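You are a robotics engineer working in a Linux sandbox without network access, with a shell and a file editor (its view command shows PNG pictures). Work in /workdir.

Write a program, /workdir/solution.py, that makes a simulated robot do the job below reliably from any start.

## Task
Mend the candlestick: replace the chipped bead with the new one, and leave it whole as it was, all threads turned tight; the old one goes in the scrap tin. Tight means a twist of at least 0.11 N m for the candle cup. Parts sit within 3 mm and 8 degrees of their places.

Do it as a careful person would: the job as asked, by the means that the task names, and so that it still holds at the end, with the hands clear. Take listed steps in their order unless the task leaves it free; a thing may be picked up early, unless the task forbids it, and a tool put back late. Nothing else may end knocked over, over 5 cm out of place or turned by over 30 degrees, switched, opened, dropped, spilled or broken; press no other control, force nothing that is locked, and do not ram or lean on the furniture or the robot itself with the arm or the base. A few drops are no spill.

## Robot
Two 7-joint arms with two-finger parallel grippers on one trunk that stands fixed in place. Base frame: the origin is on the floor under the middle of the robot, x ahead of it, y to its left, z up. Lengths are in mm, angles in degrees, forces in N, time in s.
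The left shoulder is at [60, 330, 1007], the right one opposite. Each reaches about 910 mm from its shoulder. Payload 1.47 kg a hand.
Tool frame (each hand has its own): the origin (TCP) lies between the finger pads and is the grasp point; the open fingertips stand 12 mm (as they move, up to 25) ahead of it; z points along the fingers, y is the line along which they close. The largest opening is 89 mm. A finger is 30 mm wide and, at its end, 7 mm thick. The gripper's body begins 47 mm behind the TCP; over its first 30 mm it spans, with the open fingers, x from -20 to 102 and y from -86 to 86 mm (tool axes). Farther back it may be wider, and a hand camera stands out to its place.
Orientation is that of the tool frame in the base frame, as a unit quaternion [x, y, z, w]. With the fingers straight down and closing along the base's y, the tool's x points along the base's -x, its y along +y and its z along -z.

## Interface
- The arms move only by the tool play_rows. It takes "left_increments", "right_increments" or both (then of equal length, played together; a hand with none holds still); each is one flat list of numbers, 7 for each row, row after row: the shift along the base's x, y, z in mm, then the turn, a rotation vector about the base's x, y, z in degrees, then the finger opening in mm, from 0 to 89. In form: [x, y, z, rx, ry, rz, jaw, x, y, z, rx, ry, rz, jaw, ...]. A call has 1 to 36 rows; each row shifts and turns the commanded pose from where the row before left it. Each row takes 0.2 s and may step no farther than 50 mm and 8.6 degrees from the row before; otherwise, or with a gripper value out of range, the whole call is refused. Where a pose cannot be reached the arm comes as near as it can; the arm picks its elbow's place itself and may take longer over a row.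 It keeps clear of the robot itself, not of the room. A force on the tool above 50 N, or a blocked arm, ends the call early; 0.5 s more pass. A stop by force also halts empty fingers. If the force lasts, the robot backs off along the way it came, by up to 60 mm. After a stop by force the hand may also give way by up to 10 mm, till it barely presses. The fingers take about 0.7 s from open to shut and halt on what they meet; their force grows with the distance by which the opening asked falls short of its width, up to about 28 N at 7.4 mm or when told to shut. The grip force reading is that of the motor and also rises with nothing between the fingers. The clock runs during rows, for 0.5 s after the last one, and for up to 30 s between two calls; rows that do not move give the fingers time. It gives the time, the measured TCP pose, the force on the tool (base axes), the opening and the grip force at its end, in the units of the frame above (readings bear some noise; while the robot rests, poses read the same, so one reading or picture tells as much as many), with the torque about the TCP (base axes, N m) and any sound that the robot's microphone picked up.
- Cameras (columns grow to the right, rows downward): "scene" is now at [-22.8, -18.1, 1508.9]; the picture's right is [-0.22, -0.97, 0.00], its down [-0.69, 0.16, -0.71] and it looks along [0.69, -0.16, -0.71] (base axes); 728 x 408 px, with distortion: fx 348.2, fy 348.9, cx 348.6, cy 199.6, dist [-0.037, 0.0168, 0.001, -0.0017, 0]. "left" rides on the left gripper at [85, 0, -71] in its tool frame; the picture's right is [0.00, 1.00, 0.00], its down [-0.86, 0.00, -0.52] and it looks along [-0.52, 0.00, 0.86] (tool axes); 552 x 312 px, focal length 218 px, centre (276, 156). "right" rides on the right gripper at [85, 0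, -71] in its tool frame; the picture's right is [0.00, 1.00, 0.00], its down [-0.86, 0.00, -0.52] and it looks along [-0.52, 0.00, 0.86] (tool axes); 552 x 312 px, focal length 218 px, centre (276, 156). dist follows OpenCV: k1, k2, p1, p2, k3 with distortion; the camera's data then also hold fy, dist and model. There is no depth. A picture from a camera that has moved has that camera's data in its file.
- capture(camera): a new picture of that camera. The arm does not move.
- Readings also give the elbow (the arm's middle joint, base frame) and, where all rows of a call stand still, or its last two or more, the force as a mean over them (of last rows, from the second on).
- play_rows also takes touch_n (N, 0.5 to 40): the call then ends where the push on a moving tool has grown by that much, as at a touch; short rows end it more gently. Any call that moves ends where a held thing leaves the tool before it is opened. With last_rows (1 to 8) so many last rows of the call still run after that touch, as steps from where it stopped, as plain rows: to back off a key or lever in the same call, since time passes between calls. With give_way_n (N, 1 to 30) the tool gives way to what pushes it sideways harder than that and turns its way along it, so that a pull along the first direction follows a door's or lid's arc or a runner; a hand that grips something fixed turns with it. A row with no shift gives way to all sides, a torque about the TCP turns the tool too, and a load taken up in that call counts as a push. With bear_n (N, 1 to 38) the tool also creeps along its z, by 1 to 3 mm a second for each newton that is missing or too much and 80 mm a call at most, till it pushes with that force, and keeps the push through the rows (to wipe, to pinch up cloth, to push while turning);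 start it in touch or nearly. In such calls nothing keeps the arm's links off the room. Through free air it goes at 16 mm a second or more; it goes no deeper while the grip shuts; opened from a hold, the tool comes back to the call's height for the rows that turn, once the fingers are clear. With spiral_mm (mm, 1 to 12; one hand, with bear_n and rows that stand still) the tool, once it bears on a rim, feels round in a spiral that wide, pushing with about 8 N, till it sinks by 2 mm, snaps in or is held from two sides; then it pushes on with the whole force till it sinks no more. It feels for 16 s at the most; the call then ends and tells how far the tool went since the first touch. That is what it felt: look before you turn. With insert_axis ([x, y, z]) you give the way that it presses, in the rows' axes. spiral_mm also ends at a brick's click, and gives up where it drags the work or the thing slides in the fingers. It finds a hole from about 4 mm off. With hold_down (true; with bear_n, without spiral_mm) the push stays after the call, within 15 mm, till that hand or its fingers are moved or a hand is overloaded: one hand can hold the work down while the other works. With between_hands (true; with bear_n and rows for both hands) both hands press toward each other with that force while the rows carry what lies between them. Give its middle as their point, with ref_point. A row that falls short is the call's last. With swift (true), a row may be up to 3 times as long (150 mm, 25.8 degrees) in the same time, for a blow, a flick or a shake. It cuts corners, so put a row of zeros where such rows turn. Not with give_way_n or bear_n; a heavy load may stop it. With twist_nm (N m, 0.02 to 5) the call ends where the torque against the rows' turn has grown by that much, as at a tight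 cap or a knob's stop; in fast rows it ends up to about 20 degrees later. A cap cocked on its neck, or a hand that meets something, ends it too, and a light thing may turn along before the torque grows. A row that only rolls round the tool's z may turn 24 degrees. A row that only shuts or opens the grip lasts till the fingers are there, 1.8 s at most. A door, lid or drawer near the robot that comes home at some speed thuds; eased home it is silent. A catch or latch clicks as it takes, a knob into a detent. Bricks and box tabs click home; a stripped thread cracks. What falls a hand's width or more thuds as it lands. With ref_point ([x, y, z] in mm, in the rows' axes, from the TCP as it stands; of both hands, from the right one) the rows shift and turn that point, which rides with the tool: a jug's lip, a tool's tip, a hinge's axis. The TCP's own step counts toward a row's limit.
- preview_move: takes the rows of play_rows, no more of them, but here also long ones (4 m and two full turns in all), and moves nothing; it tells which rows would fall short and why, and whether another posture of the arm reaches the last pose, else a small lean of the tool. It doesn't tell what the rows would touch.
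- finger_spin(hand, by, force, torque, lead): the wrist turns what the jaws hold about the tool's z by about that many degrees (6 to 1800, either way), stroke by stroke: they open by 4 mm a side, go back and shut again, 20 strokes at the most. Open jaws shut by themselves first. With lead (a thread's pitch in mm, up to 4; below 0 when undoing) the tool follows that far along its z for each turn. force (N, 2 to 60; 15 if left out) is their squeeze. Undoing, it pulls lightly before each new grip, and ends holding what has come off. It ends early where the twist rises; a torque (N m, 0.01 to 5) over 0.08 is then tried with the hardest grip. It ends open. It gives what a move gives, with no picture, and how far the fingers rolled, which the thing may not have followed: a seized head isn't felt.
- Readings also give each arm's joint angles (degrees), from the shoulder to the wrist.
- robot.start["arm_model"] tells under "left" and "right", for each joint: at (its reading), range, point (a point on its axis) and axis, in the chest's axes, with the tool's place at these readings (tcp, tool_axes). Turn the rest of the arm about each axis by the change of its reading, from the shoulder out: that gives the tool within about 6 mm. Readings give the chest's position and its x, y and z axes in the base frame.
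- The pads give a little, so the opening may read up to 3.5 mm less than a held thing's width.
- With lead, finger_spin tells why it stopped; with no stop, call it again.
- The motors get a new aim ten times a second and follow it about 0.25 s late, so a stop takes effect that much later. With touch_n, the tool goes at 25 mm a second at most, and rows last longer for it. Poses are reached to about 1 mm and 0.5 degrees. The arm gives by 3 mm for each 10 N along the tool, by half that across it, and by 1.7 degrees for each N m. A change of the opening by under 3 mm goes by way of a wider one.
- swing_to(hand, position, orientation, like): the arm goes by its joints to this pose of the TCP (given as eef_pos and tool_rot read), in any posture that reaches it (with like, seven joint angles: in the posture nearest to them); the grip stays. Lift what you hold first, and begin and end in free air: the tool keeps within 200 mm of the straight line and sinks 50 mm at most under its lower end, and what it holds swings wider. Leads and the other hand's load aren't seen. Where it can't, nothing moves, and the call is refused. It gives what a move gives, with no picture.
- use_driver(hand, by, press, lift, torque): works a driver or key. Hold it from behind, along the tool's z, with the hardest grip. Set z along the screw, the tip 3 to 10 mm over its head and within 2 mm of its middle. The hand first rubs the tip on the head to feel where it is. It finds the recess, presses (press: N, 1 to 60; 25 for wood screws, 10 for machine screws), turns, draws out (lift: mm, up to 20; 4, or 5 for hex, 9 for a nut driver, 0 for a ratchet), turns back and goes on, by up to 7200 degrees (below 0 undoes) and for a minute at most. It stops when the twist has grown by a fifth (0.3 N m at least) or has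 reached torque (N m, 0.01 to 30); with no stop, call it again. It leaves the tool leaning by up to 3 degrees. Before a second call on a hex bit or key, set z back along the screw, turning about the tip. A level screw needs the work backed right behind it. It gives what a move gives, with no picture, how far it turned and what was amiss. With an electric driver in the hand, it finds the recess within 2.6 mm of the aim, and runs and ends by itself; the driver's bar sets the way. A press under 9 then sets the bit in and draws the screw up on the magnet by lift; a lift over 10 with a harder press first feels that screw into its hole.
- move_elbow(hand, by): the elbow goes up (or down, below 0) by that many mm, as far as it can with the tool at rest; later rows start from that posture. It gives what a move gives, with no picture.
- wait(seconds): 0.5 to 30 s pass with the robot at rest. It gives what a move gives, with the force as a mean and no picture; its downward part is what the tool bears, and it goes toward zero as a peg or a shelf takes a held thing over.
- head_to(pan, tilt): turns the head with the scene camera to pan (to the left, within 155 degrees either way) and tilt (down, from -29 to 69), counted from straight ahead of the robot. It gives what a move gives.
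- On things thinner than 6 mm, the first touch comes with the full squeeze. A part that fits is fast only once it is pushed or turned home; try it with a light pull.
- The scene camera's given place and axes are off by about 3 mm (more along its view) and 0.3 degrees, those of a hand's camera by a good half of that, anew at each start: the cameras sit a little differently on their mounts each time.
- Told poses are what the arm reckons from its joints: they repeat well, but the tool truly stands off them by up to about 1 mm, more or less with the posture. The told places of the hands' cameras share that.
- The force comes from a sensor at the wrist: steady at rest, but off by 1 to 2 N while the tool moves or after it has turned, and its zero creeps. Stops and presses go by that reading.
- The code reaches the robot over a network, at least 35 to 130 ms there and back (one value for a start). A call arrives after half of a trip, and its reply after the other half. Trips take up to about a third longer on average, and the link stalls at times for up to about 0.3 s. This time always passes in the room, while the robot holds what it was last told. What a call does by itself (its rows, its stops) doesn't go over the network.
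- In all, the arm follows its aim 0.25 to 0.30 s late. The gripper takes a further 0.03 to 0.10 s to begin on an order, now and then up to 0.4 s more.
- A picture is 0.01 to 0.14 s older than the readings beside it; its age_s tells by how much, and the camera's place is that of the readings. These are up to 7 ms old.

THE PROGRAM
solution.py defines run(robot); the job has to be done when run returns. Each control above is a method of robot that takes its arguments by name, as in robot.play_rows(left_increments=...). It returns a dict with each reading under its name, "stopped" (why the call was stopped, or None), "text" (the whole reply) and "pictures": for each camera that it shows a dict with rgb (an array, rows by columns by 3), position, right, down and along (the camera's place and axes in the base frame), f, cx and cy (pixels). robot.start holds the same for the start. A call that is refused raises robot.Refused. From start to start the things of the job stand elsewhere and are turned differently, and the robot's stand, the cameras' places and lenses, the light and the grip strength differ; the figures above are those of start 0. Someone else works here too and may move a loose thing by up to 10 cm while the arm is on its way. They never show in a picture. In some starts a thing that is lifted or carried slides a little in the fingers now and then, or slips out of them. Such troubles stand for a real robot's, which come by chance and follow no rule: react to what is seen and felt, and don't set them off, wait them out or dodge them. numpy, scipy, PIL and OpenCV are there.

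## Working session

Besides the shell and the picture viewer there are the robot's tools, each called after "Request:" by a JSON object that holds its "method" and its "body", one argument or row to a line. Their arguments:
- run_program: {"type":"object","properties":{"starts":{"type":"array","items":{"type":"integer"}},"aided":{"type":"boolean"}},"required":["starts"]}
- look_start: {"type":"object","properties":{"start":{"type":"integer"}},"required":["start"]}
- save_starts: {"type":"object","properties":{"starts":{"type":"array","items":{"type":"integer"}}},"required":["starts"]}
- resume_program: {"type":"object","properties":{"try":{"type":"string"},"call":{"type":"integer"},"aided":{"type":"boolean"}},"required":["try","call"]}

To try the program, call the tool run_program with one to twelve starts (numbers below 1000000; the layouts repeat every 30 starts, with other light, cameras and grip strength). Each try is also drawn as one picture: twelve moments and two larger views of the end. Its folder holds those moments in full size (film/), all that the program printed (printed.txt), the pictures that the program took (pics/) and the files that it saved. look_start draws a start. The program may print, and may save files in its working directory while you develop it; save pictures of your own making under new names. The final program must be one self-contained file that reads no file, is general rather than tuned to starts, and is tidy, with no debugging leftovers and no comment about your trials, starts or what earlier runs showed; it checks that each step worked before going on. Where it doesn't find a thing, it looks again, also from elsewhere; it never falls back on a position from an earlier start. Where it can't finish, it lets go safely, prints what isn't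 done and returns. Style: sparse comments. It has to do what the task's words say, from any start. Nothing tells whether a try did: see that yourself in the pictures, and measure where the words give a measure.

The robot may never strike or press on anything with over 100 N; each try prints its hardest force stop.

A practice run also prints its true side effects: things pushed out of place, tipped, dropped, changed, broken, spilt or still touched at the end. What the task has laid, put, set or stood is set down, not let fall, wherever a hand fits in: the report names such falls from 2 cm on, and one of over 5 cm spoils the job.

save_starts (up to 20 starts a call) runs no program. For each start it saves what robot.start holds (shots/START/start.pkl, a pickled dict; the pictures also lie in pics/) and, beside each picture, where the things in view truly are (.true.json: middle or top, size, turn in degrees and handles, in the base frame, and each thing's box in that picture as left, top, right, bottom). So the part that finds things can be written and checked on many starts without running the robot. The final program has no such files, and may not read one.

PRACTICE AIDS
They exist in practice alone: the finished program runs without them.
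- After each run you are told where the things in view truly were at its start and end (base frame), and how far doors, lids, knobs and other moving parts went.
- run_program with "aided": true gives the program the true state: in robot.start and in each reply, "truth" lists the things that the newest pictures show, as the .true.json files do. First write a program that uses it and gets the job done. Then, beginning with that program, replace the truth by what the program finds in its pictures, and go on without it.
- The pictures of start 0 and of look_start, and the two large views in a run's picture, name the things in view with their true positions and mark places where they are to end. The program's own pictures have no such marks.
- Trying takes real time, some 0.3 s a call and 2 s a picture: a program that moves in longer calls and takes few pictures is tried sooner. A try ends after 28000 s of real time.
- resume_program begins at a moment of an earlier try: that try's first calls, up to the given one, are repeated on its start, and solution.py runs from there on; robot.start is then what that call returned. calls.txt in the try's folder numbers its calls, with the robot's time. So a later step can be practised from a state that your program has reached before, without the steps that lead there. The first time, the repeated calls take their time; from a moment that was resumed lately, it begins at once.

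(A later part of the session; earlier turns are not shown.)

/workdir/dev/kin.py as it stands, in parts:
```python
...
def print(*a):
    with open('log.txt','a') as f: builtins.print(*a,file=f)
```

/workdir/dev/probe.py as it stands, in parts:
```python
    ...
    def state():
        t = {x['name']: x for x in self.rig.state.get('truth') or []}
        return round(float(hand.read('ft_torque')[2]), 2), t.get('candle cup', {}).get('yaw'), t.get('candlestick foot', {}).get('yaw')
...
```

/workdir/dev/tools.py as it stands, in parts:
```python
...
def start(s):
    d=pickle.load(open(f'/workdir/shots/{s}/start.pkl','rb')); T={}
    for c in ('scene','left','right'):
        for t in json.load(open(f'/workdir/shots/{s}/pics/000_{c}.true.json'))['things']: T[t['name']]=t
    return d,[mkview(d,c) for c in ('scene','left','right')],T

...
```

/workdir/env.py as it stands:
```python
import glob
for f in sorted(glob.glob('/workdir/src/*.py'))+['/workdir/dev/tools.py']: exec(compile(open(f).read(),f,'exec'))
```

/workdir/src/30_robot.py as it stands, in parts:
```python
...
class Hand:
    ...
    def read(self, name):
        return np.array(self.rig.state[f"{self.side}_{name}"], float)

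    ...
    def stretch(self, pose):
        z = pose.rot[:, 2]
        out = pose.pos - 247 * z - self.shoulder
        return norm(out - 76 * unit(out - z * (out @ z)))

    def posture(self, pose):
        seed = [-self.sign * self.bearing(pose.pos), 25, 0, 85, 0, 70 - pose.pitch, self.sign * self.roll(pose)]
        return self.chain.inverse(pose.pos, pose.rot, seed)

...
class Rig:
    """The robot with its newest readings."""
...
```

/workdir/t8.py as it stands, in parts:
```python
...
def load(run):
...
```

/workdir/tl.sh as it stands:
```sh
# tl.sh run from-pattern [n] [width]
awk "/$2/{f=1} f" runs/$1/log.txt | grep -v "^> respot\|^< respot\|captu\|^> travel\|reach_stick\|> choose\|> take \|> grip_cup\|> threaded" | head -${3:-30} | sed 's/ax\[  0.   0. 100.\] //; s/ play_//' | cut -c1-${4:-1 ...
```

Request:
{"method": "run_program", "body": {
  "starts": [113,143,150,124,125,126,127,128,129,147],
  "aided": true
}}

```text
start 113: the program ran to its end; ended at 422 s after 226 calls; force stops 0; side effects: none; picture: runs/029_start113/film.png
truly, at the start (base frame, mm): candlestick foot middle [657.0, -14.0, 839.0], turned -105.0 degrees; large blue bead middle [657.0, -14.0, 801.0], turned -105.0 degrees; large yellow bead middle [657.0, -14.0, 823.0], turned -105.0 degrees; large red bead middle [657.0, -14.0, 843.0], turned -105.0 degrees; large yellow bead middle [657.0, -14.0, 863.0], turned -105.0 degrees; new bead middle [798.0, 136.0, 775.0], turned 134.0 degrees; brass drip dish middle [657.0, -14.0, 907.0], turned -105.0 degrees; candle cup middle [657.0, -14.0, 929.0], turned -105.0 degrees; chipped bead middle [657.0, -14.0, 885.0], turned -105.0 degrees; stick scrap top [620.0, -164.0, 764.0], turned -90.0 degrees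; scrap tin middle [620.0, -164.0, 774.0], turned -90.0 degrees
truly, at the end (base frame, mm): candlestick foot middle [656.0, -14.0, 839.0], turned -104.0 degrees; large blue bead middle [656.0, -14.0, 801.0], turned -105.0 degrees; large yellow bead middle [656.0, -14.0, 823.0], turned -105.0 degrees; large red bead middle [656.0, -14.0, 843.0], turned -105.0 degrees; large yellow bead middle [656.0, -14.0, 863.0], turned -106.0 degrees; new bead middle [657.0, -14.0, 885.0], turned 95.0 degrees; brass drip dish middle [656.0, -13.0, 907.0], turned -107.0 degrees; candle cup middle [656.0, -14.0, 929.0], turned 78.0 degrees; chipped bead middle [624.0, -165.0, 779.0], turned -131.0 degrees; stick scrap top [620.0, -164.0, 764.0], turned -90.0 degrees; candlestick leaflet middle [673.0, 518.0, 893.0], turned -90.0 degrees; scrap tin middle [620.0, -164.0, 774.0], turned -90.0 degrees; spare bead tray middle [650.0, 203.0, 766.0], turned -71.0 degrees
truly, parts that move: packing drawer slides from 0 (shut) to 320 (open) mm: 0 at the start, 0 to 0 on the way, 0 at the end; tape measure rewind button slides from 0 (shut) to 1 (open) mm: -0 at the start, -0 to -0 on the way, -0 at the end

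start 143: the program ran to its end; ended at 228 s after 134 calls; force stops 0; side effects: none; picture: runs/029_start143/film.png
truly, at the start (base frame, mm): candlestick foot middle [657.0, -14.0, 839.0], turned -105.0 degrees; large blue bead middle [657.0, -14.0, 801.0], turned -105.0 degrees; large yellow bead middle [657.0, -14.0, 823.0], turned -105.0 degrees; large red bead middle [657.0, -14.0, 843.0], turned -105.0 degrees; large yellow bead middle [657.0, -14.0, 863.0], turned -105.0 degrees; new bead middle [798.0, 136.0, 775.0], turned 134.0 degrees; brass drip dish middle [657.0, -14.0, 907.0], turned -105.0 degrees; candle cup middle [657.0, -14.0, 929.0], turned -105.0 degrees; chipped bead middle [657.0, -14.0, 885.0], turned -105.0 degrees; stick scrap top [620.0, -164.0, 764.0], turned -90.0 degrees; spare bead tray middle [650.0, 203.0, 766.0], turned -71.0 degrees; scrap tin middle [620.0, -164.0, 774.0], turned -90.0 degrees
truly, at the end (base frame, mm): candlestick foot middle [656.0, -15.0, 839.0], turned -104.0 degrees; large blue bead middle [656.0, -15.0, 801.0], turned -104.0 degrees; large yellow bead middle [656.0, -15.0, 823.0], turned -104.0 degrees; large red bead middle [656.0, -15.0, 843.0], turned -104.0 degrees; large yellow bead middle [656.0, -15.0, 863.0], turned -104.0 degrees; new bead middle [810.0, -179.0, 775.0], turned -127.0 degrees; brass drip dish middle [739.0, -228.0, 767.0], turned -163.0 degrees; candle cup middle [737.0, -126.0, 779.0], turned -30.0 degrees; chipped bead middle [626.0, -161.0, 779.0], turned -132.0 degrees; stick scrap top [620.0, -164.0, 764.0], turned -90.0 degrees; scrap tin middle [620.0, -164.0, 774.0], turned -90.0 degrees; polished cabochon stone middle [825.0, -220.0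, 765.0], turned -90.0 degrees; spare bead tray middle [650.0, 203.0, 766.0], turned -71.0 degrees; polished cabochon stone middle [850.0, -260.0, 765.0], turned -90.0 degrees; green and gold bead strand middle [1003.0, 3.0, 764.0]; small flowered vase middle [849.0, 253.0, 789.0], turned -150.0 degrees
truly, parts that move: packing drawer slides from 0 (shut) to 320 (open) mm: 0 at the start, 0 to 0 on the way, 0 at the end; tape measure rewind button slides from 0 (shut) to 1 (open) mm: -0 at the start, -0 to -0 on the way, -0 at the end
Setback: the right hand did not get to its aim.
Setback: the right hand did not get to its aim.
Setback: the right hand did not get to its aim.
Setback: the right hand did not get to its aim.
Setback: the right hand did not get to its aim.
Setback: the right hand did not get to its aim.
Setback: the right hand did not get to its aim.
Setback: the right hand did not get to its aim.
Setback: the right hand did not get to its aim.
Setback: the right hand did not get to its aim.
Setback: the right hand did not get to its aim.
Setback: the right hand did not get to its aim.
Setback: the right hand did not get to its aim.
Setback: the right hand did not get to its aim.
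Setback: the right hand did not get to its aim.
Setback: the right hand did not get to its aim.
Setback: the right hand did not get to its aim.
Not done: the new bead is not on the rod; the drip dish is not on the rod; the candle cup is not on the rod; the candle cup is not screwed tight.
The right hand could not withdraw: the right hand did not get to its aim.

start 150: the program ran to its end; ended at 373 s after 196 calls; force stops 0; side effects: none; picture: runs/029_start150/film.png
truly, at the start (base frame, mm): candlestick foot middle [691.0, -62.0, 839.0], turned -129.0 degrees; large blue bead middle [691.0, -62.0, 801.0], turned -129.0 degrees; large yellow bead middle [691.0, -62.0, 823.0], turned -129.0 degrees; large red bead middle [691.0, -62.0, 843.0], turned -129.0 degrees; large yellow bead middle [691.0, -62.0, 863.0], turned -129.0 degrees; new bead middle [701.0, 72.0, 775.0], turned 107.0 degrees; brass drip dish middle [691.0, -62.0, 907.0], turned -129.0 degrees; candle cup middle [691.0, -62.0, 929.0], turned -129.0 degrees; chipped bead middle [691.0, -62.0, 885.0], turned -129.0 degrees; stick scrap top [648.0, -217.0, 764.0], turned -88.0 degrees; scrap tin middle [648.0, -217.0, 774.0], turned -88.0 degrees; spare bead tray middle [661.0, 174.0, 766.0], turned -90.0 degrees
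truly, at the end (base frame, mm): candlestick foot middle [691.0, -62.0, 839.0], turned -129.0 degrees; large blue bead middle [691.0, -62.0, 801.0], turned -130.0 degrees; large yellow bead middle [691.0, -62.0, 823.0], turned -130.0 degrees; large red bead middle [691.0, -62.0, 843.0], turned -130.0 degrees; large yellow bead middle [691.0, -62.0, 863.0], turned -130.0 degrees; new bead middle [691.0, -61.0, 885.0], turned 157.0 degrees; brass drip dish middle [692.0, -62.0, 907.0], turned -135.0 degrees; candle cup middle [691.0, -62.0, 929.0], turned 44.0 degrees; chipped bead middle [649.0, -220.0, 779.0], turned -151.0 degrees; stick scrap top [648.0, -217.0, 764.0], turned -88.0 degrees; candlestick leaflet middle [664.0, 460.0, 893.0], turned -88.0 degrees; scrap tin middle [648.0, -217.0, 774.0], turned -88.0 degrees; spare bead tray middle [661.0, 174.0, 766.0], turned -90.0 degrees
truly, parts that move: tape measure rewind button slides from 0 (shut) to 1 (open) mm: -0 at the start, -0 to -0 on the way, -0 at the end; packing drawer slides from 0 (shut) to 320 (open) mm: 0 at the start, 0 to 0 on the way, 0 at the end

start 124: the program ran to its end; ended at 376 s after 202 calls; force stops 0; side effects: none; picture: runs/029_start124/film.png
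truly, at the start (base frame, mm): candlestick foot middle [627.0, -51.0, 839.0], turned -142.0 degrees; large blue bead middle [627.0, -51.0, 801.0], turned -142.0 degrees; large yellow bead middle [627.0, -51.0, 823.0], turned -142.0 degrees; large red bead middle [627.0, -51.0, 843.0], turned -142.0 degrees; large yellow bead middle [627.0, -51.0, 863.0], turned -142.0 degrees; new bead middle [579.0, 215.0, 775.0], turned 176.0 degrees; brass drip dish middle [627.0, -51.0, 907.0], turned -142.0 degrees; candle cup middle [627.0, -51.0, 929.0], turned -142.0 degrees; chipped bead middle [627.0, -51.0, 885.0], turned -142.0 degrees; stick scrap top [468.0, -146.0, 764.0], turned -111.0 degrees; spare bead tray middle [476.0, 209.0, 766.0], turned -84.0 degrees; scrap tin middle [468.0, -146.0, 774.0], turned -111.0 degrees
truly, at the end (base frame, mm): candlestick foot middle [627.0, -51.0, 839.0], turned -143.0 degrees; large blue bead middle [627.0, -51.0, 801.0], turned -143.0 degrees; large yellow bead middle [627.0, -51.0, 823.0], turned -143.0 degrees; large red bead middle [627.0, -51.0, 843.0], turned -143.0 degrees; large yellow bead middle [627.0, -51.0, 863.0], turned -143.0 degrees; new bead middle [628.0, -50.0, 885.0], turned -66.0 degrees; brass drip dish middle [628.0, -50.0, 907.0], turned -143.0 degrees; candle cup middle [627.0, -51.0, 929.0], turned 48.0 degrees; chipped bead middle [470.0, -145.0, 779.0], turned 173.0 degrees; stick scrap top [468.0, -145.0, 764.0], turned -111.0 degrees; candlestick leaflet middle [500.0, 532.0, 893.0], turned -88.0 degrees; scrap tin middle [468.0, -145.0, 774.0], turned -111.0 degrees; round medallion blank middle [670.0, -305.0, 762.0], turned -90.0 degrees; polished cabochon stone middle [675.0, -220.0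, 765.0], turned -90.0 degrees; polished cabochon stone middle [700.0, -260.0, 765.0], turned -90.0 degrees; round medallion blank middle [715.0, -340.0, 762.0], turned -90.0 degrees
truly, parts that move: tape measure rewind button slides from 0 (shut) to 1 (open) mm: -0 at the start, -0 to -0 on the way, -0 at the end

start 125: the program ran to its end; ended at 376 s after 202 calls; force stops 0; side effects: none; picture: runs/029_start125/film.png
truly, at the start (base frame, mm): candlestick foot middle [626.0, 48.0, 839.0], turned -106.0 degrees; large blue bead middle [626.0, 48.0, 801.0], turned -106.0 degrees; large yellow bead middle [626.0, 48.0, 823.0], turned -106.0 degrees; large red bead middle [626.0, 48.0, 843.0], turned -106.0 degrees; large yellow bead middle [626.0, 48.0, 863.0], turned -106.0 degrees; new bead middle [764.0, 106.0, 775.0], turned -149.0 degrees; brass drip dish middle [626.0, 48.0, 907.0], turned -106.0 degrees; candle cup middle [626.0, 48.0, 929.0], turned -106.0 degrees; chipped bead middle [626.0, 48.0, 885.0], turned -106.0 degrees; stick scrap top [619.0, -123.0, 764.0], turned -69.0 degrees
truly, at the end (base frame, mm): candlestick foot middle [627.0, 49.0, 839.0], turned -107.0 degrees; large blue bead middle [627.0, 48.0, 801.0], turned -107.0 degrees; large yellow bead middle [627.0, 48.0, 823.0], turned -107.0 degrees; large red bead middle [627.0, 48.0, 843.0], turned -107.0 degrees; large yellow bead middle [627.0, 48.0, 863.0], turned -108.0 degrees; new bead middle [626.0, 48.0, 885.0], turned -147.0 degrees; brass drip dish middle [627.0, 48.0, 907.0], turned -105.0 degrees; candle cup middle [627.0, 49.0, 929.0], turned 86.0 degrees; chipped bead middle [620.0, -128.0, 779.0], turned -60.0 degrees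; stick scrap top [619.0, -123.0, 764.0], turned -69.0 degrees; spare bead tray middle [614.0, 271.0, 766.0], turned -90.0 degrees; candlestick leaflet middle [665.0, 588.0, 893.0], turned -92.0 degrees
truly, parts that move: tape measure rewind button slides from 0 (shut) to 1 (open) mm: -0 at the start, -0 to -0 on the way, -0 at the end; packing drawer slides from 0 (shut) to 320 (open) mm: 0 at the start, 0 to 0 on the way, 0 at the end

start 126: the program ran to its end; ended at 389 s after 205 calls; force stops 0; side effects: none; picture: runs/029_start126/film.png
truly, at the start (base frame, mm): candlestick foot middle [672.0, 150.0, 839.0], turned -107.0 degrees; large blue bead middle [672.0, 150.0, 801.0], turned -107.0 degrees; large yellow bead middle [672.0, 150.0, 823.0], turned -107.0 degrees; large red bead middle [672.0, 150.0, 843.0], turned -107.0 degrees; large yellow bead middle [672.0, 150.0, 863.0], turned -107.0 degrees; new bead middle [841.0, 67.0, 775.0], turned -120.0 degrees; brass drip dish middle [672.0, 150.0, 907.0], turned -107.0 degrees; candle cup middle [672.0, 150.0, 929.0], turned -107.0 degrees; chipped bead middle [672.0, 150.0, 885.0], turned -107.0 degrees; stick scrap top [681.0, -75.0, 764.0], turned -122.0 degrees
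truly, at the end (base frame, mm): candlestick foot middle [673.0, 152.0, 839.0], turned -109.0 degrees; large blue bead middle [673.0, 152.0, 801.0], turned -109.0 degrees; large yellow bead middle [673.0, 152.0, 823.0], turned -109.0 degrees; large red bead middle [673.0, 152.0, 843.0], turned -109.0 degrees; large yellow bead middle [673.0, 152.0, 863.0], turned -109.0 degrees; new bead middle [673.0, 152.0, 885.0], turned -156.0 degrees; brass drip dish middle [673.0, 152.0, 907.0], turned -118.0 degrees; candle cup middle [673.0, 152.0, 929.0], turned 95.0 degrees; chipped bead middle [685.0, -79.0, 779.0], turned -125.0 degrees; stick scrap top [681.0, -75.0, 764.0], turned -122.0 degrees; spare bead tray middle [684.0, 313.0, 766.0], turned -84.0 degrees
truly, parts that move: tape measure rewind button slides from 0 (shut) to 1 (open) mm: -0 at the start, -0 to -0 on the way, -0 at the end; packing drawer slides from 0 (shut) to 320 (open) mm: 0 at the start, 0 to 0 on the way, 0 at the end

start 127: the program ran to its end; ended at 379 s after 199 calls; force stops 0; side effects: none; picture: runs/029_start127/film.png
truly, at the start (base frame, mm): candlestick foot middle [543.0, 32.0, 839.0], turned -70.0 degrees; large blue bead middle [543.0, 32.0, 801.0], turned -70.0 degrees; large yellow bead middle [543.0, 32.0, 823.0], turned -70.0 degrees; large red bead middle [543.0, 32.0, 843.0], turned -70.0 degrees; large yellow bead middle [543.0, 32.0, 863.0], turned -70.0 degrees; new bead middle [536.0, 162.0, 775.0], turned -104.0 degrees; brass drip dish middle [543.0, 32.0, 907.0], turned -70.0 degrees; candle cup middle [543.0, 32.0, 929.0], turned -70.0 degrees; chipped bead middle [543.0, 32.0, 885.0], turned -70.0 degrees; stick scrap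 top [520.0, -124.0, 764.0], turned -69.0 degrees; spare bead tray middle [473.0, 274.0, 766.0], turned -71.0 degrees; small flowered vase middle [699.0, 303.0, 789.0], turned -150.0 degrees; glue tube cap middle [678.0, 341.0, 770.0], turned -49.0 degrees; scrap tin middle [520.0, -124.0, 774.0], turned -69.0 degrees; tape measure rewind button middle [752.0, 334.0, 802.0], slid to -0.0 (shut 0.0, open 1.0)
truly, at the end (base frame, mm): candlestick foot middle [542.0, 32.0, 839.0], turned -70.0 degrees; large blue bead middle [542.0, 32.0, 801.0], turned -70.0 degrees; large yellow bead middle [542.0, 32.0, 823.0], turned -71.0 degrees; large red bead middle [542.0, 32.0, 843.0], turned -71.0 degrees; new bead middle [541.0, 33.0, 885.0], turned 133.0 degrees; brass drip dish middle [542.0, 32.0, 907.0], turned -72.0 degrees; candle cup middle [542.0, 32.0, 929.0], turned 114.0 degrees; chipped bead middle [516.0, -123.0, 779.0], turned -29.0 degrees; stick scrap top [520.0, -124.0, 764.0], turned -69.0 degrees; spare bead tray middle [473.0, 274.0, 766.0], turned -71.0 degrees; candlestick leaflet middle [517.0, 595.0, 893.0], turned -90.0 degrees; kitchen scale tare button middle [679.0, -475.0, 779.0], slid to -0.0 (shut 0.0, open 2.0); small flowered vase middle [699.0, 303.0, 789.0], turned -150.0 degrees; tape measure rewind button middle [752.0, 334.0, 802.0], slid to -0.0 (shut 0.0, open 1.0); small glue tube middle [707.0, 366.0, 771.0], turned -49.0 degrees; fabric covered tape measure middle [752.0, 334.0, 790.0], turned -150.0 degrees
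truly, parts that move: tape measure rewind button slides from 0 (shut) to 1 (open) mm: -0 at the start, -0 to -0 on the way, -0 at the end; packing drawer slides from 0 (shut) to 320 (open) mm: 0 at the start, 0 to 0 on the way, 0 at the end; kitchen scale tare button slides from 0 (shut) to 2 (open) mm: -0 at the start, -0 to -0 on the way, -0 at the end

start 128: the program ran to its end; ended at 386 s after 207 calls; force stops 0; side effects: none; picture: runs/029_start128/film.png
truly, at the start (base frame, mm): candlestick foot middle [589.0, 70.0, 839.0], turned -46.0 degrees; large blue bead middle [589.0, 70.0, 801.0], turned -46.0 degrees; large yellow bead middle [589.0, 70.0, 823.0], turned -46.0 degrees; large red bead middle [589.0, 70.0, 843.0], turned -46.0 degrees; large yellow bead middle [589.0, 70.0, 863.0], turned -46.0 degrees; new bead middle [686.0, 236.0, 775.0], turned 33.0 degrees; brass drip dish middle [589.0, 70.0, 907.0], turned -46.0 degrees; candle cup middle [589.0, 70.0, 929.0], turned -46.0 degrees; chipped bead middle [589.0, 70.0, 885.0], turned -46.0 degrees; stick scrap top [586.0, -160.0, 764.0], turned -83.0 degrees; spare bead tray middle [590.0, 220.0, 766.0], turned -90.0 degrees; scrap tin middle [586.0, -160.0, 774.0], turned -83.0 degrees; candlestick leaflet middle [613.0, 554.0, 893.0], turned -87.0 degrees
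truly, at the end (base frame, mm): candlestick foot middle [587.0, 70.0, 839.0], turned -48.0 degrees; large blue bead middle [587.0, 70.0, 801.0], turned -48.0 degrees; large yellow bead middle [587.0, 70.0, 823.0], turned -48.0 degrees; large red bead middle [587.0, 70.0, 843.0], turned -48.0 degrees; large yellow bead middle [587.0, 70.0, 863.0], turned -48.0 degrees; new bead middle [587.0, 71.0, 885.0], turned 35.0 degrees; brass drip dish middle [588.0, 71.0, 907.0], turned -43.0 degrees; candle cup middle [587.0, 70.0, 929.0], turned 144.0 degrees; chipped bead middle [590.0, -163.0, 779.0], turned -14.0 degrees; stick scrap top [586.0, -160.0, 764.0], turned -83.0 degrees; candlestick leaflet middle [613.0, 554.0, 893.0], turned -87.0 degrees; spare bead tray middle [590.0, 220.0, 766.0], turned -90.0 degrees
truly, parts that move: tape measure rewind button slides from 0 (shut) to 1 (open) mm: -0 at the start, -0 to -0 on the way, -0 at the end; packing drawer slides from 0 (shut) to 320 (open) mm: 0 at the start, 0 to 0 on the way, 0 at the end

start 129: the program ran to its end; ended at 375 s after 203 calls; force stops 0; side effects: none; picture: runs/029_start129/film.png
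truly, at the start (base frame, mm): candlestick foot middle [586.0, 184.0, 839.0], turned -110.0 degrees; large blue bead middle [586.0, 184.0, 801.0], turned -110.0 degrees; large yellow bead middle [586.0, 184.0, 823.0], turned -110.0 degrees; large red bead middle [586.0, 184.0, 843.0], turned -110.0 degrees; large yellow bead middle [586.0, 184.0, 863.0], turned -110.0 degrees; new bead middle [741.0, 151.0, 775.0], turned -48.0 degrees; brass drip dish middle [586.0, 184.0, 907.0], turned -110.0 degrees; candle cup middle [586.0, 184.0, 929.0], turned -110.0 degrees; chipped bead middle [586.0, 184.0, 885.0], turned -110.0 degrees; stick scrap top [576.0, -27.0, 764.0], turned -96.0 degrees; scrap tin middle [576.0, -27.0, 774.0], turned -96.0 degrees; spare bead tray middle [570.0, 345.0, 766.0], turned -91.0 degrees
truly, at the end (base frame, mm): candlestick foot middle [587.0, 184.0, 839.0], turned -111.0 degrees; large blue bead middle [587.0, 184.0, 801.0], turned -111.0 degrees; large yellow bead middle [587.0, 184.0, 823.0], turned -111.0 degrees; large red bead middle [587.0, 184.0, 843.0], turned -112.0 degrees; large yellow bead middle [587.0, 184.0, 863.0], turned -112.0 degrees; new bead middle [586.0, 185.0, 885.0], turned -125.0 degrees; brass drip dish middle [587.0, 185.0, 907.0], turned -113.0 degrees; candle cup middle [587.0, 184.0, 929.0], turned 58.0 degrees; chipped bead middle [578.0, -28.0, 779.0], turned -101.0 degrees; stick scrap top [576.0, -27.0, 764.0], turned -96.0 degrees; spare bead tray middle [570.0, 345.0, 766.0], turned -91.0 degrees
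truly, parts that move: tape measure rewind button slides from 0 (shut) to 1 (open) mm: -0 at the start, -0 to -0 on the way, -0 at the end; packing drawer slides from 0 (shut) to 320 (open) mm: 0 at the start, 0 to 0 on the way, 0 at the end

start 147: the program ran to its end; ended at 396 s after 224 calls; force stops 0; side effects: none; picture: runs/029_start147/film.png
truly, at the start (base frame, mm): candlestick foot middle [603.0, -30.0, 839.0], turned -87.0 degrees; large blue bead middle [603.0, -30.0, 801.0], turned -87.0 degrees; large yellow bead middle [603.0, -30.0, 823.0], turned -87.0 degrees; large red bead middle [603.0, -30.0, 843.0], turned -87.0 degrees; large yellow bead middle [603.0, -30.0, 863.0], turned -87.0 degrees; new bead middle [694.0, 88.0, 775.0], turned 118.0 degrees; brass drip dish middle [603.0, -30.0, 907.0], turned -87.0 degrees; candle cup middle [603.0, -30.0, 929.0], turned -87.0 degrees; chipped bead middle [603.0, -30.0, 885.0], turned -87.0 degrees; stick scrap top [583.0, -211.0, 764.0], turned -104.0 degrees; spare bead tray middle [574.0, 152.0, 766.0], turned -115.0 degrees; scrap tin middle [583.0, -211.0, 774.0], turned -104.0 degrees
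truly, at the end (base frame, mm): candlestick foot middle [602.0, -31.0, 839.0], turned -88.0 degrees; large blue bead middle [602.0, -31.0, 801.0], turned -88.0 degrees; large yellow bead middle [602.0, -31.0, 823.0], turned -88.0 degrees; large red bead middle [602.0, -31.0, 843.0], turned -89.0 degrees; large yellow bead middle [602.0, -31.0, 863.0], turned -89.0 degrees; new bead middle [603.0, -30.0, 885.0], turned 100.0 degrees; brass drip dish middle [603.0, -30.0, 907.0], turned -33.0 degrees; candle cup middle [602.0, -31.0, 929.0], turned 108.0 degrees; chipped bead middle [583.0, -213.0, 779.0], turned -127.0 degrees; stick scrap top [583.0, -211.0, 764.0], turned -104.0 degrees; candlestick leaflet middle [627.0, 457.0, 893.0], turned -90.0 degrees; scrap tin middle [583.0, -211.0, 774.0], turned -104.0 degrees; spare bead tray middle [574.0, 152.0, 766.0], turned -115.0 degrees
truly, parts that move: tape measure rewind button slides from 0 (shut) to 1 (open) mm: -0 at the start, -0 to -0 on the way, -0 at the end
Setback: the drip dish slipped out of the fingers.
```

```bash
cd /workdir && sh tl.sh 029_start143 "> take new bead" 60 520 | grep -v "^   fit" | head -42; grep -l "leant\|hardest press" runs/029*/log.txt
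```

```text
> pick new bead right
> suits_rod new bead -24
< suits_rod True cpu 0.0
> suits_rod new bead -12
< suits_rod True cpu 0.0
> suits_rod new bead 0
< suits_rod True cpu 0.0
> suits_rod new bead 12
< suits_rod True cpu 0.0
> suits_rod new bead 24
< suits_rod True cpu 0.0
> suits_rod new bead 36
< suits_rod True cpu 0.0
> suits_rod new bead 45
< suits_rod True cpu 0.0
> suits_rod new bead 58
< suits_rod True cpu 0.0
< choose_grasp [right Pose([785.2 133.7 789.3] 15 45)] cpu 0.1
> close_in right new bead Pose([785.2 133.7 789.3] 15 45)
100 181.4 l n3 d[0.1 83.6 0. 0.1] j89 -> [489.9 414.0 1136.7] [-90. 0.1 0.1] F[0.2 -0.5 0.8] T0.01 w88.8
101 184.1 r n10 d[164.8 293.8 0.4 15. ] j55 -> [785.1 134.1 975.0] [14.9 -44.8 -0.2] F[0.1 0.1 -0.2] T0.01 w54.8
103 186.0 r n4 d[ 5.2 1.1 -140.7 0.3] j55 -> [790.2 135.4 833.6] [15.2 -45.1 -0.1] F[-0.4 0.4 0.3] T-0.07 w54.8
105 188.8 r n9 d[-0. -0.4 -44.3 0. ] j55 touch=4 -> [788.6 134.1 790.4] [15.4 -45.1 -0.2] F[0.0 0.0 -0.2] T0.0 w54.8
107 189.8 r n1 d[1.3 0.8 0. 0. ] j55 -> [788.6 134.0 790.3] [15.3 -44.9 -0.2] F[-0.1 0.1 -0.1] T-0.01 w54.8 !right hand out of reach approached as far as the arm can: row 1 (row 1: the arm is stretched; short by 4.0 mm and 0.0 degrees)
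< close_in True cpu 0.5
108 191.5 r n1 d[0. 0. 0. 0.] j0 -> [788.6 134.0 790.3] [15.3 -44.9 -0.2] F[-0.2 -0.1 0.0] T-0.01 w39.6 <new 798 135 775 133 1> HELD[-4.2 1.4 17.4 43.9]
< pick right cpu 0.7
> suits_rod new bead 44.93
< suits_rod True cpu 0.0
< take True cpu 0.7
> slip_on new bead
> find_rod new bead 0.04
109 193.7 r n7 d[-3.4 -2.2 196.7 -0. ] j0 -> [784.3 132.1 986.8] [14.9 -44.9 0.5] F[-0.2 0.2 -0.5] T-0.02 w39.6 <new 794 134 972 133 0>
110 195.8 r n7 d[-128.3 -145.5 0.2 12.7] j0 -> [656.2 -13.3 988.1] [28.1 -0.3 -0.1] F[0.0 0.0 -0.4] T-0.01 w39.6 <new 654 -16 971 139 45>
112 197.1 r n7 d[-8.7 -5.4 -26.8 -0. ] j0 -> [656.6 -13.4 985.8] [28.1 -1.8 -0.3] F[0.0 0.2 -0.3] T0.01 w39.6 !right hand out of reach approached as far as the arm can: row 2 (row 2: joint 4 at its end (1 is at the shoulder); short by 4.0 mm and 6.0 degrees) <new 654 -16 968 139 43> SLID new [-4.2 1.4 17.4 43.9]->[-4.1 1. 17.7 41.2]
< find_rod RAISED Trouble('the right hand did not get to its aim')
< slip_on RAISED Trouble('the right hand did not get to its aim')
> empty_hands
> put_away right
> park right
< choose_spot [79.23 Pose([783.3 -69.8 789.3] 60 45)] cpu 0.6
113 198.5 r n8 d[126.7 -56.4 1.2 31.9] j0 -> [659.4 -14.0 985.6] [28.6 -2.4 -0. ] F[0.0 0.1 -0.9] T0.0 w39.6 !right hand out of reach approached as far as the arm can: row 1 (row 1: joint 4 at its end (1 is at the shoulder); short by 15.0 mm and 6.0 degrees) <new 657 -16 968 140 43>
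```

View /workdir/runs/029_start143/film.png

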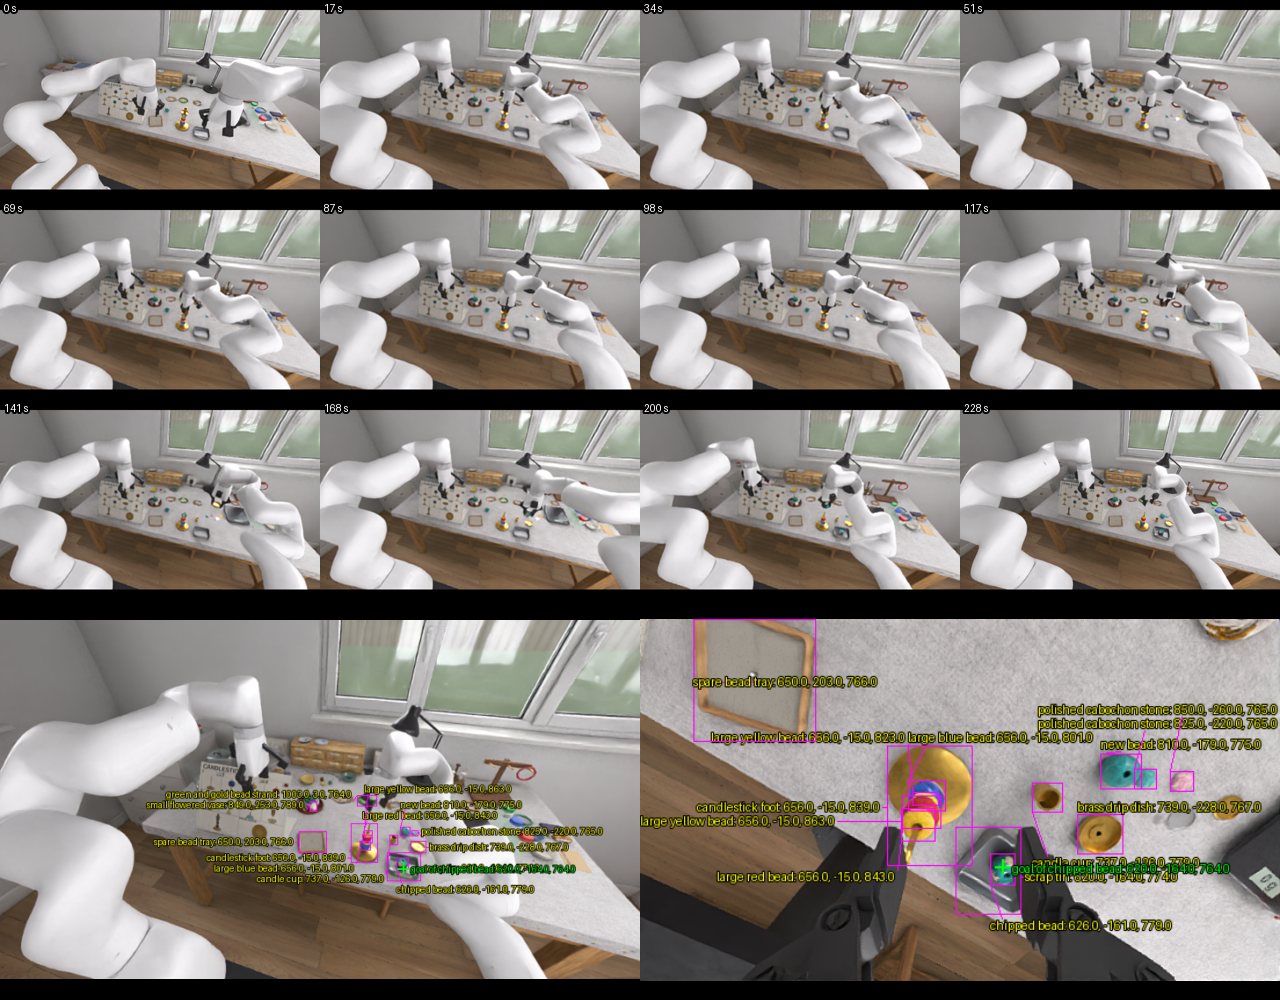

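```bash
cd /workdir && cat > t9.py <<'E'
exec(open('env.py').read())
import pickle,glob,sys
np.set_printoptions(precision=0,suppress=True,linewidth=200)
class Fake:
    def __init__(s,st): s.start=st
run=sys.argv[1]
st=pickle.load(open(f'runs/{run}/start.pkl','rb')); rig=Rig(Fake(st))
print(st['arm_model']['right']['range'])
for f in sorted(glob.glob(f'runs/{run}/p[0-9]*.pkl')):
    n=int(f[-7:-4])
    if not int(sys.argv[2])<=n<=int(sys.argv[3]): continue
    d=pickle.load(open(f,'rb')); rig.state.update(d)
    if d['camera']=='scene': continue
    h=rig.hands[d['camera']]; p=h.pose
    print(n,h.side,p.pos,round(p.yaw),round(p.pitch),'stretch %.0f'%h.stretch(p),h.read('joint angles'),h.posture(p))
E
python3 t9.py 029_start143 90 115; python3 t9.py 029_start113 100 135;  python3 t9.py 029_start150 1 75; grep -c "arm is stretched" runs/02[5-9]*/log.txt | grep -v ":0"
```

```text
[[-175.0, 175.0], [-116.0, 118.0], [-175.0, 175.0], [-3.0, 181.0], [-175.0, 175.0], [-95.0, 178.0], [-175.0, 175.0]]
91 right [ 619. -160.  987.] 0 0 stretch 557 [16. 22.  1. 85. -1. 73. 17.] [17. 22.  0. 85.  0. 73. 17.]
99 right [ 620. -160.  975.] 0 0 stretch 552 [16. 22.  2. 87. -1. 71. 17.] [17. 22.  0. 87. -0. 71. 17.]
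102 right [785. 134. 975.] 15 45 stretch 647 [ 36.  67.  -3.  31. -19.  41.  31.] [ 35.  67.   0.  30. -22.  42.  32.]
104 right [790. 135. 834.] 15 45 stretch 646 [ 36.  78.  -6.  33. -21.  28.  37.] [ 34.  78.   0.  33. -29.  29.  39.]
106 right [789. 134. 790.] 15 45 stretch 648 [ 37.  91. -16.  17.  -6.  31.  32.] [ 34.  85.   0.  27. -29.  28.  40.]
111 right [656. -13. 988.] 28 0 stretch 640 [ 28.  69.  -9.   4.   9. 107.  -1.] [28. 48.  0. 43. -0. 88. -0.]
[[-175.0, 175.0], [-116.0, 118.0], [-175.0, 175.0], [-3.0, 181.0], [-175.0, 175.0], [-95.0, 178.0], [-175.0, 175.0]]
101 right [ 616. -163.  974.] 0 0 stretch 548 [15. 21.  2. 88. -0. 71. 17.] [17. 21.  0. 88.  0. 71. 16.]
104 right [776. 130. 975.] 15 45 stretch 638 [ 36.  60.  -3.  43. -21.  36.  33.] [ 35.  60.   0.  43. -24.  36.  34.]
107 left [770. 142. 974.] 15 12 stretch 645 [19. 55. -6. 37. -1. 78. 31.] [17. 55.  0. 37. -7. 78. 33.]
109 left [800. 135. 836.] 15 12 stretch 648 [18. 71. -6. 31. -1. 68. 32.] [17. 71.  0. 31. -7. 68. 34.]
111 left [798. 135. 786.] 15 12 stretch 645 [18. 72. -6. 36. -1. 61. 33.] [16. 71.  0. 37. -7. 61. 35.]
115 left [711. 101. 987.] -60 12 stretch 613 [  9.  40.  13.  61.  -0.  71. -41.] [ 17.  39.   0.  62.   9.  71. -45.]
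124 right [691.  90. 973.] -15 24 stretch 647 [ 36.  60.  11.  30. -30.  78.  59.] [ 39.  59.   0.  32. -20.  75.  57.]
126 right [710. 103. 837.] -15 24 stretch 646 [ 36.  72.   9.  32. -31.  64.  64.] [ 39.  70.   0.  35. -22.  62.  62.]
128 right [707. 105. 790.] -15 24 stretch 643 [ 36.  73.   8.  36. -31.  59.  66.] [ 39.  72.   0.  38. -23.  57.  64.]
132 right [656. -16. 986.] 28 0 stretch 639 [ 17.  50.  27.  43. -20.  90.   7.] [28. 48.  0. 44.  0. 88. -0.]
[[-175.0, 175.0], [-116.0, 118.0], [-175.0, 175.0], [-3.0, 181.0], [-175.0, 175.0], [-95.0, 178.0], [-175.0, 175.0]]
5 right [690. -60. 978.] 143 0 stretch 647 [  20.   55.   11.   33.   -9.   92. -118.] [  23.   54.    0.   33.   -0.   92. -120.]
7 right [690. -65. 973.] 23 0 stretch 643 [24. 52. -4. 38.  3. 89. -1.] [23. 52.  0. 39. -0. 89. -0.]
9 right [689. -64. 974.] 263 0 stretch 643 [ 30.  53. -19.  38.  15.  90. 115.] [ 23.  52.   0.  38.   0.  90. 120.]
11 right [690. -63. 975.] 233 0 stretch 646 [ 29.  57. -22.  32.  18.  94. 145.] [ 23.  54.   0.  34.  -0.  92. 150.]
62 right [ 728. -193.  987.] 0 0 stretch 648 [11. 55.  2. 32. -2. 94. 12.] [12. 54.  0. 32. -0. 93. 11.]
70 right [692. -63. 975.] 23 0 stretch 646 [21. 55.  5. 34. -4. 92.  1.] [23. 54.  0. 35. -0. 91. -0.]
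runs/029_start143/log.txt:1
```

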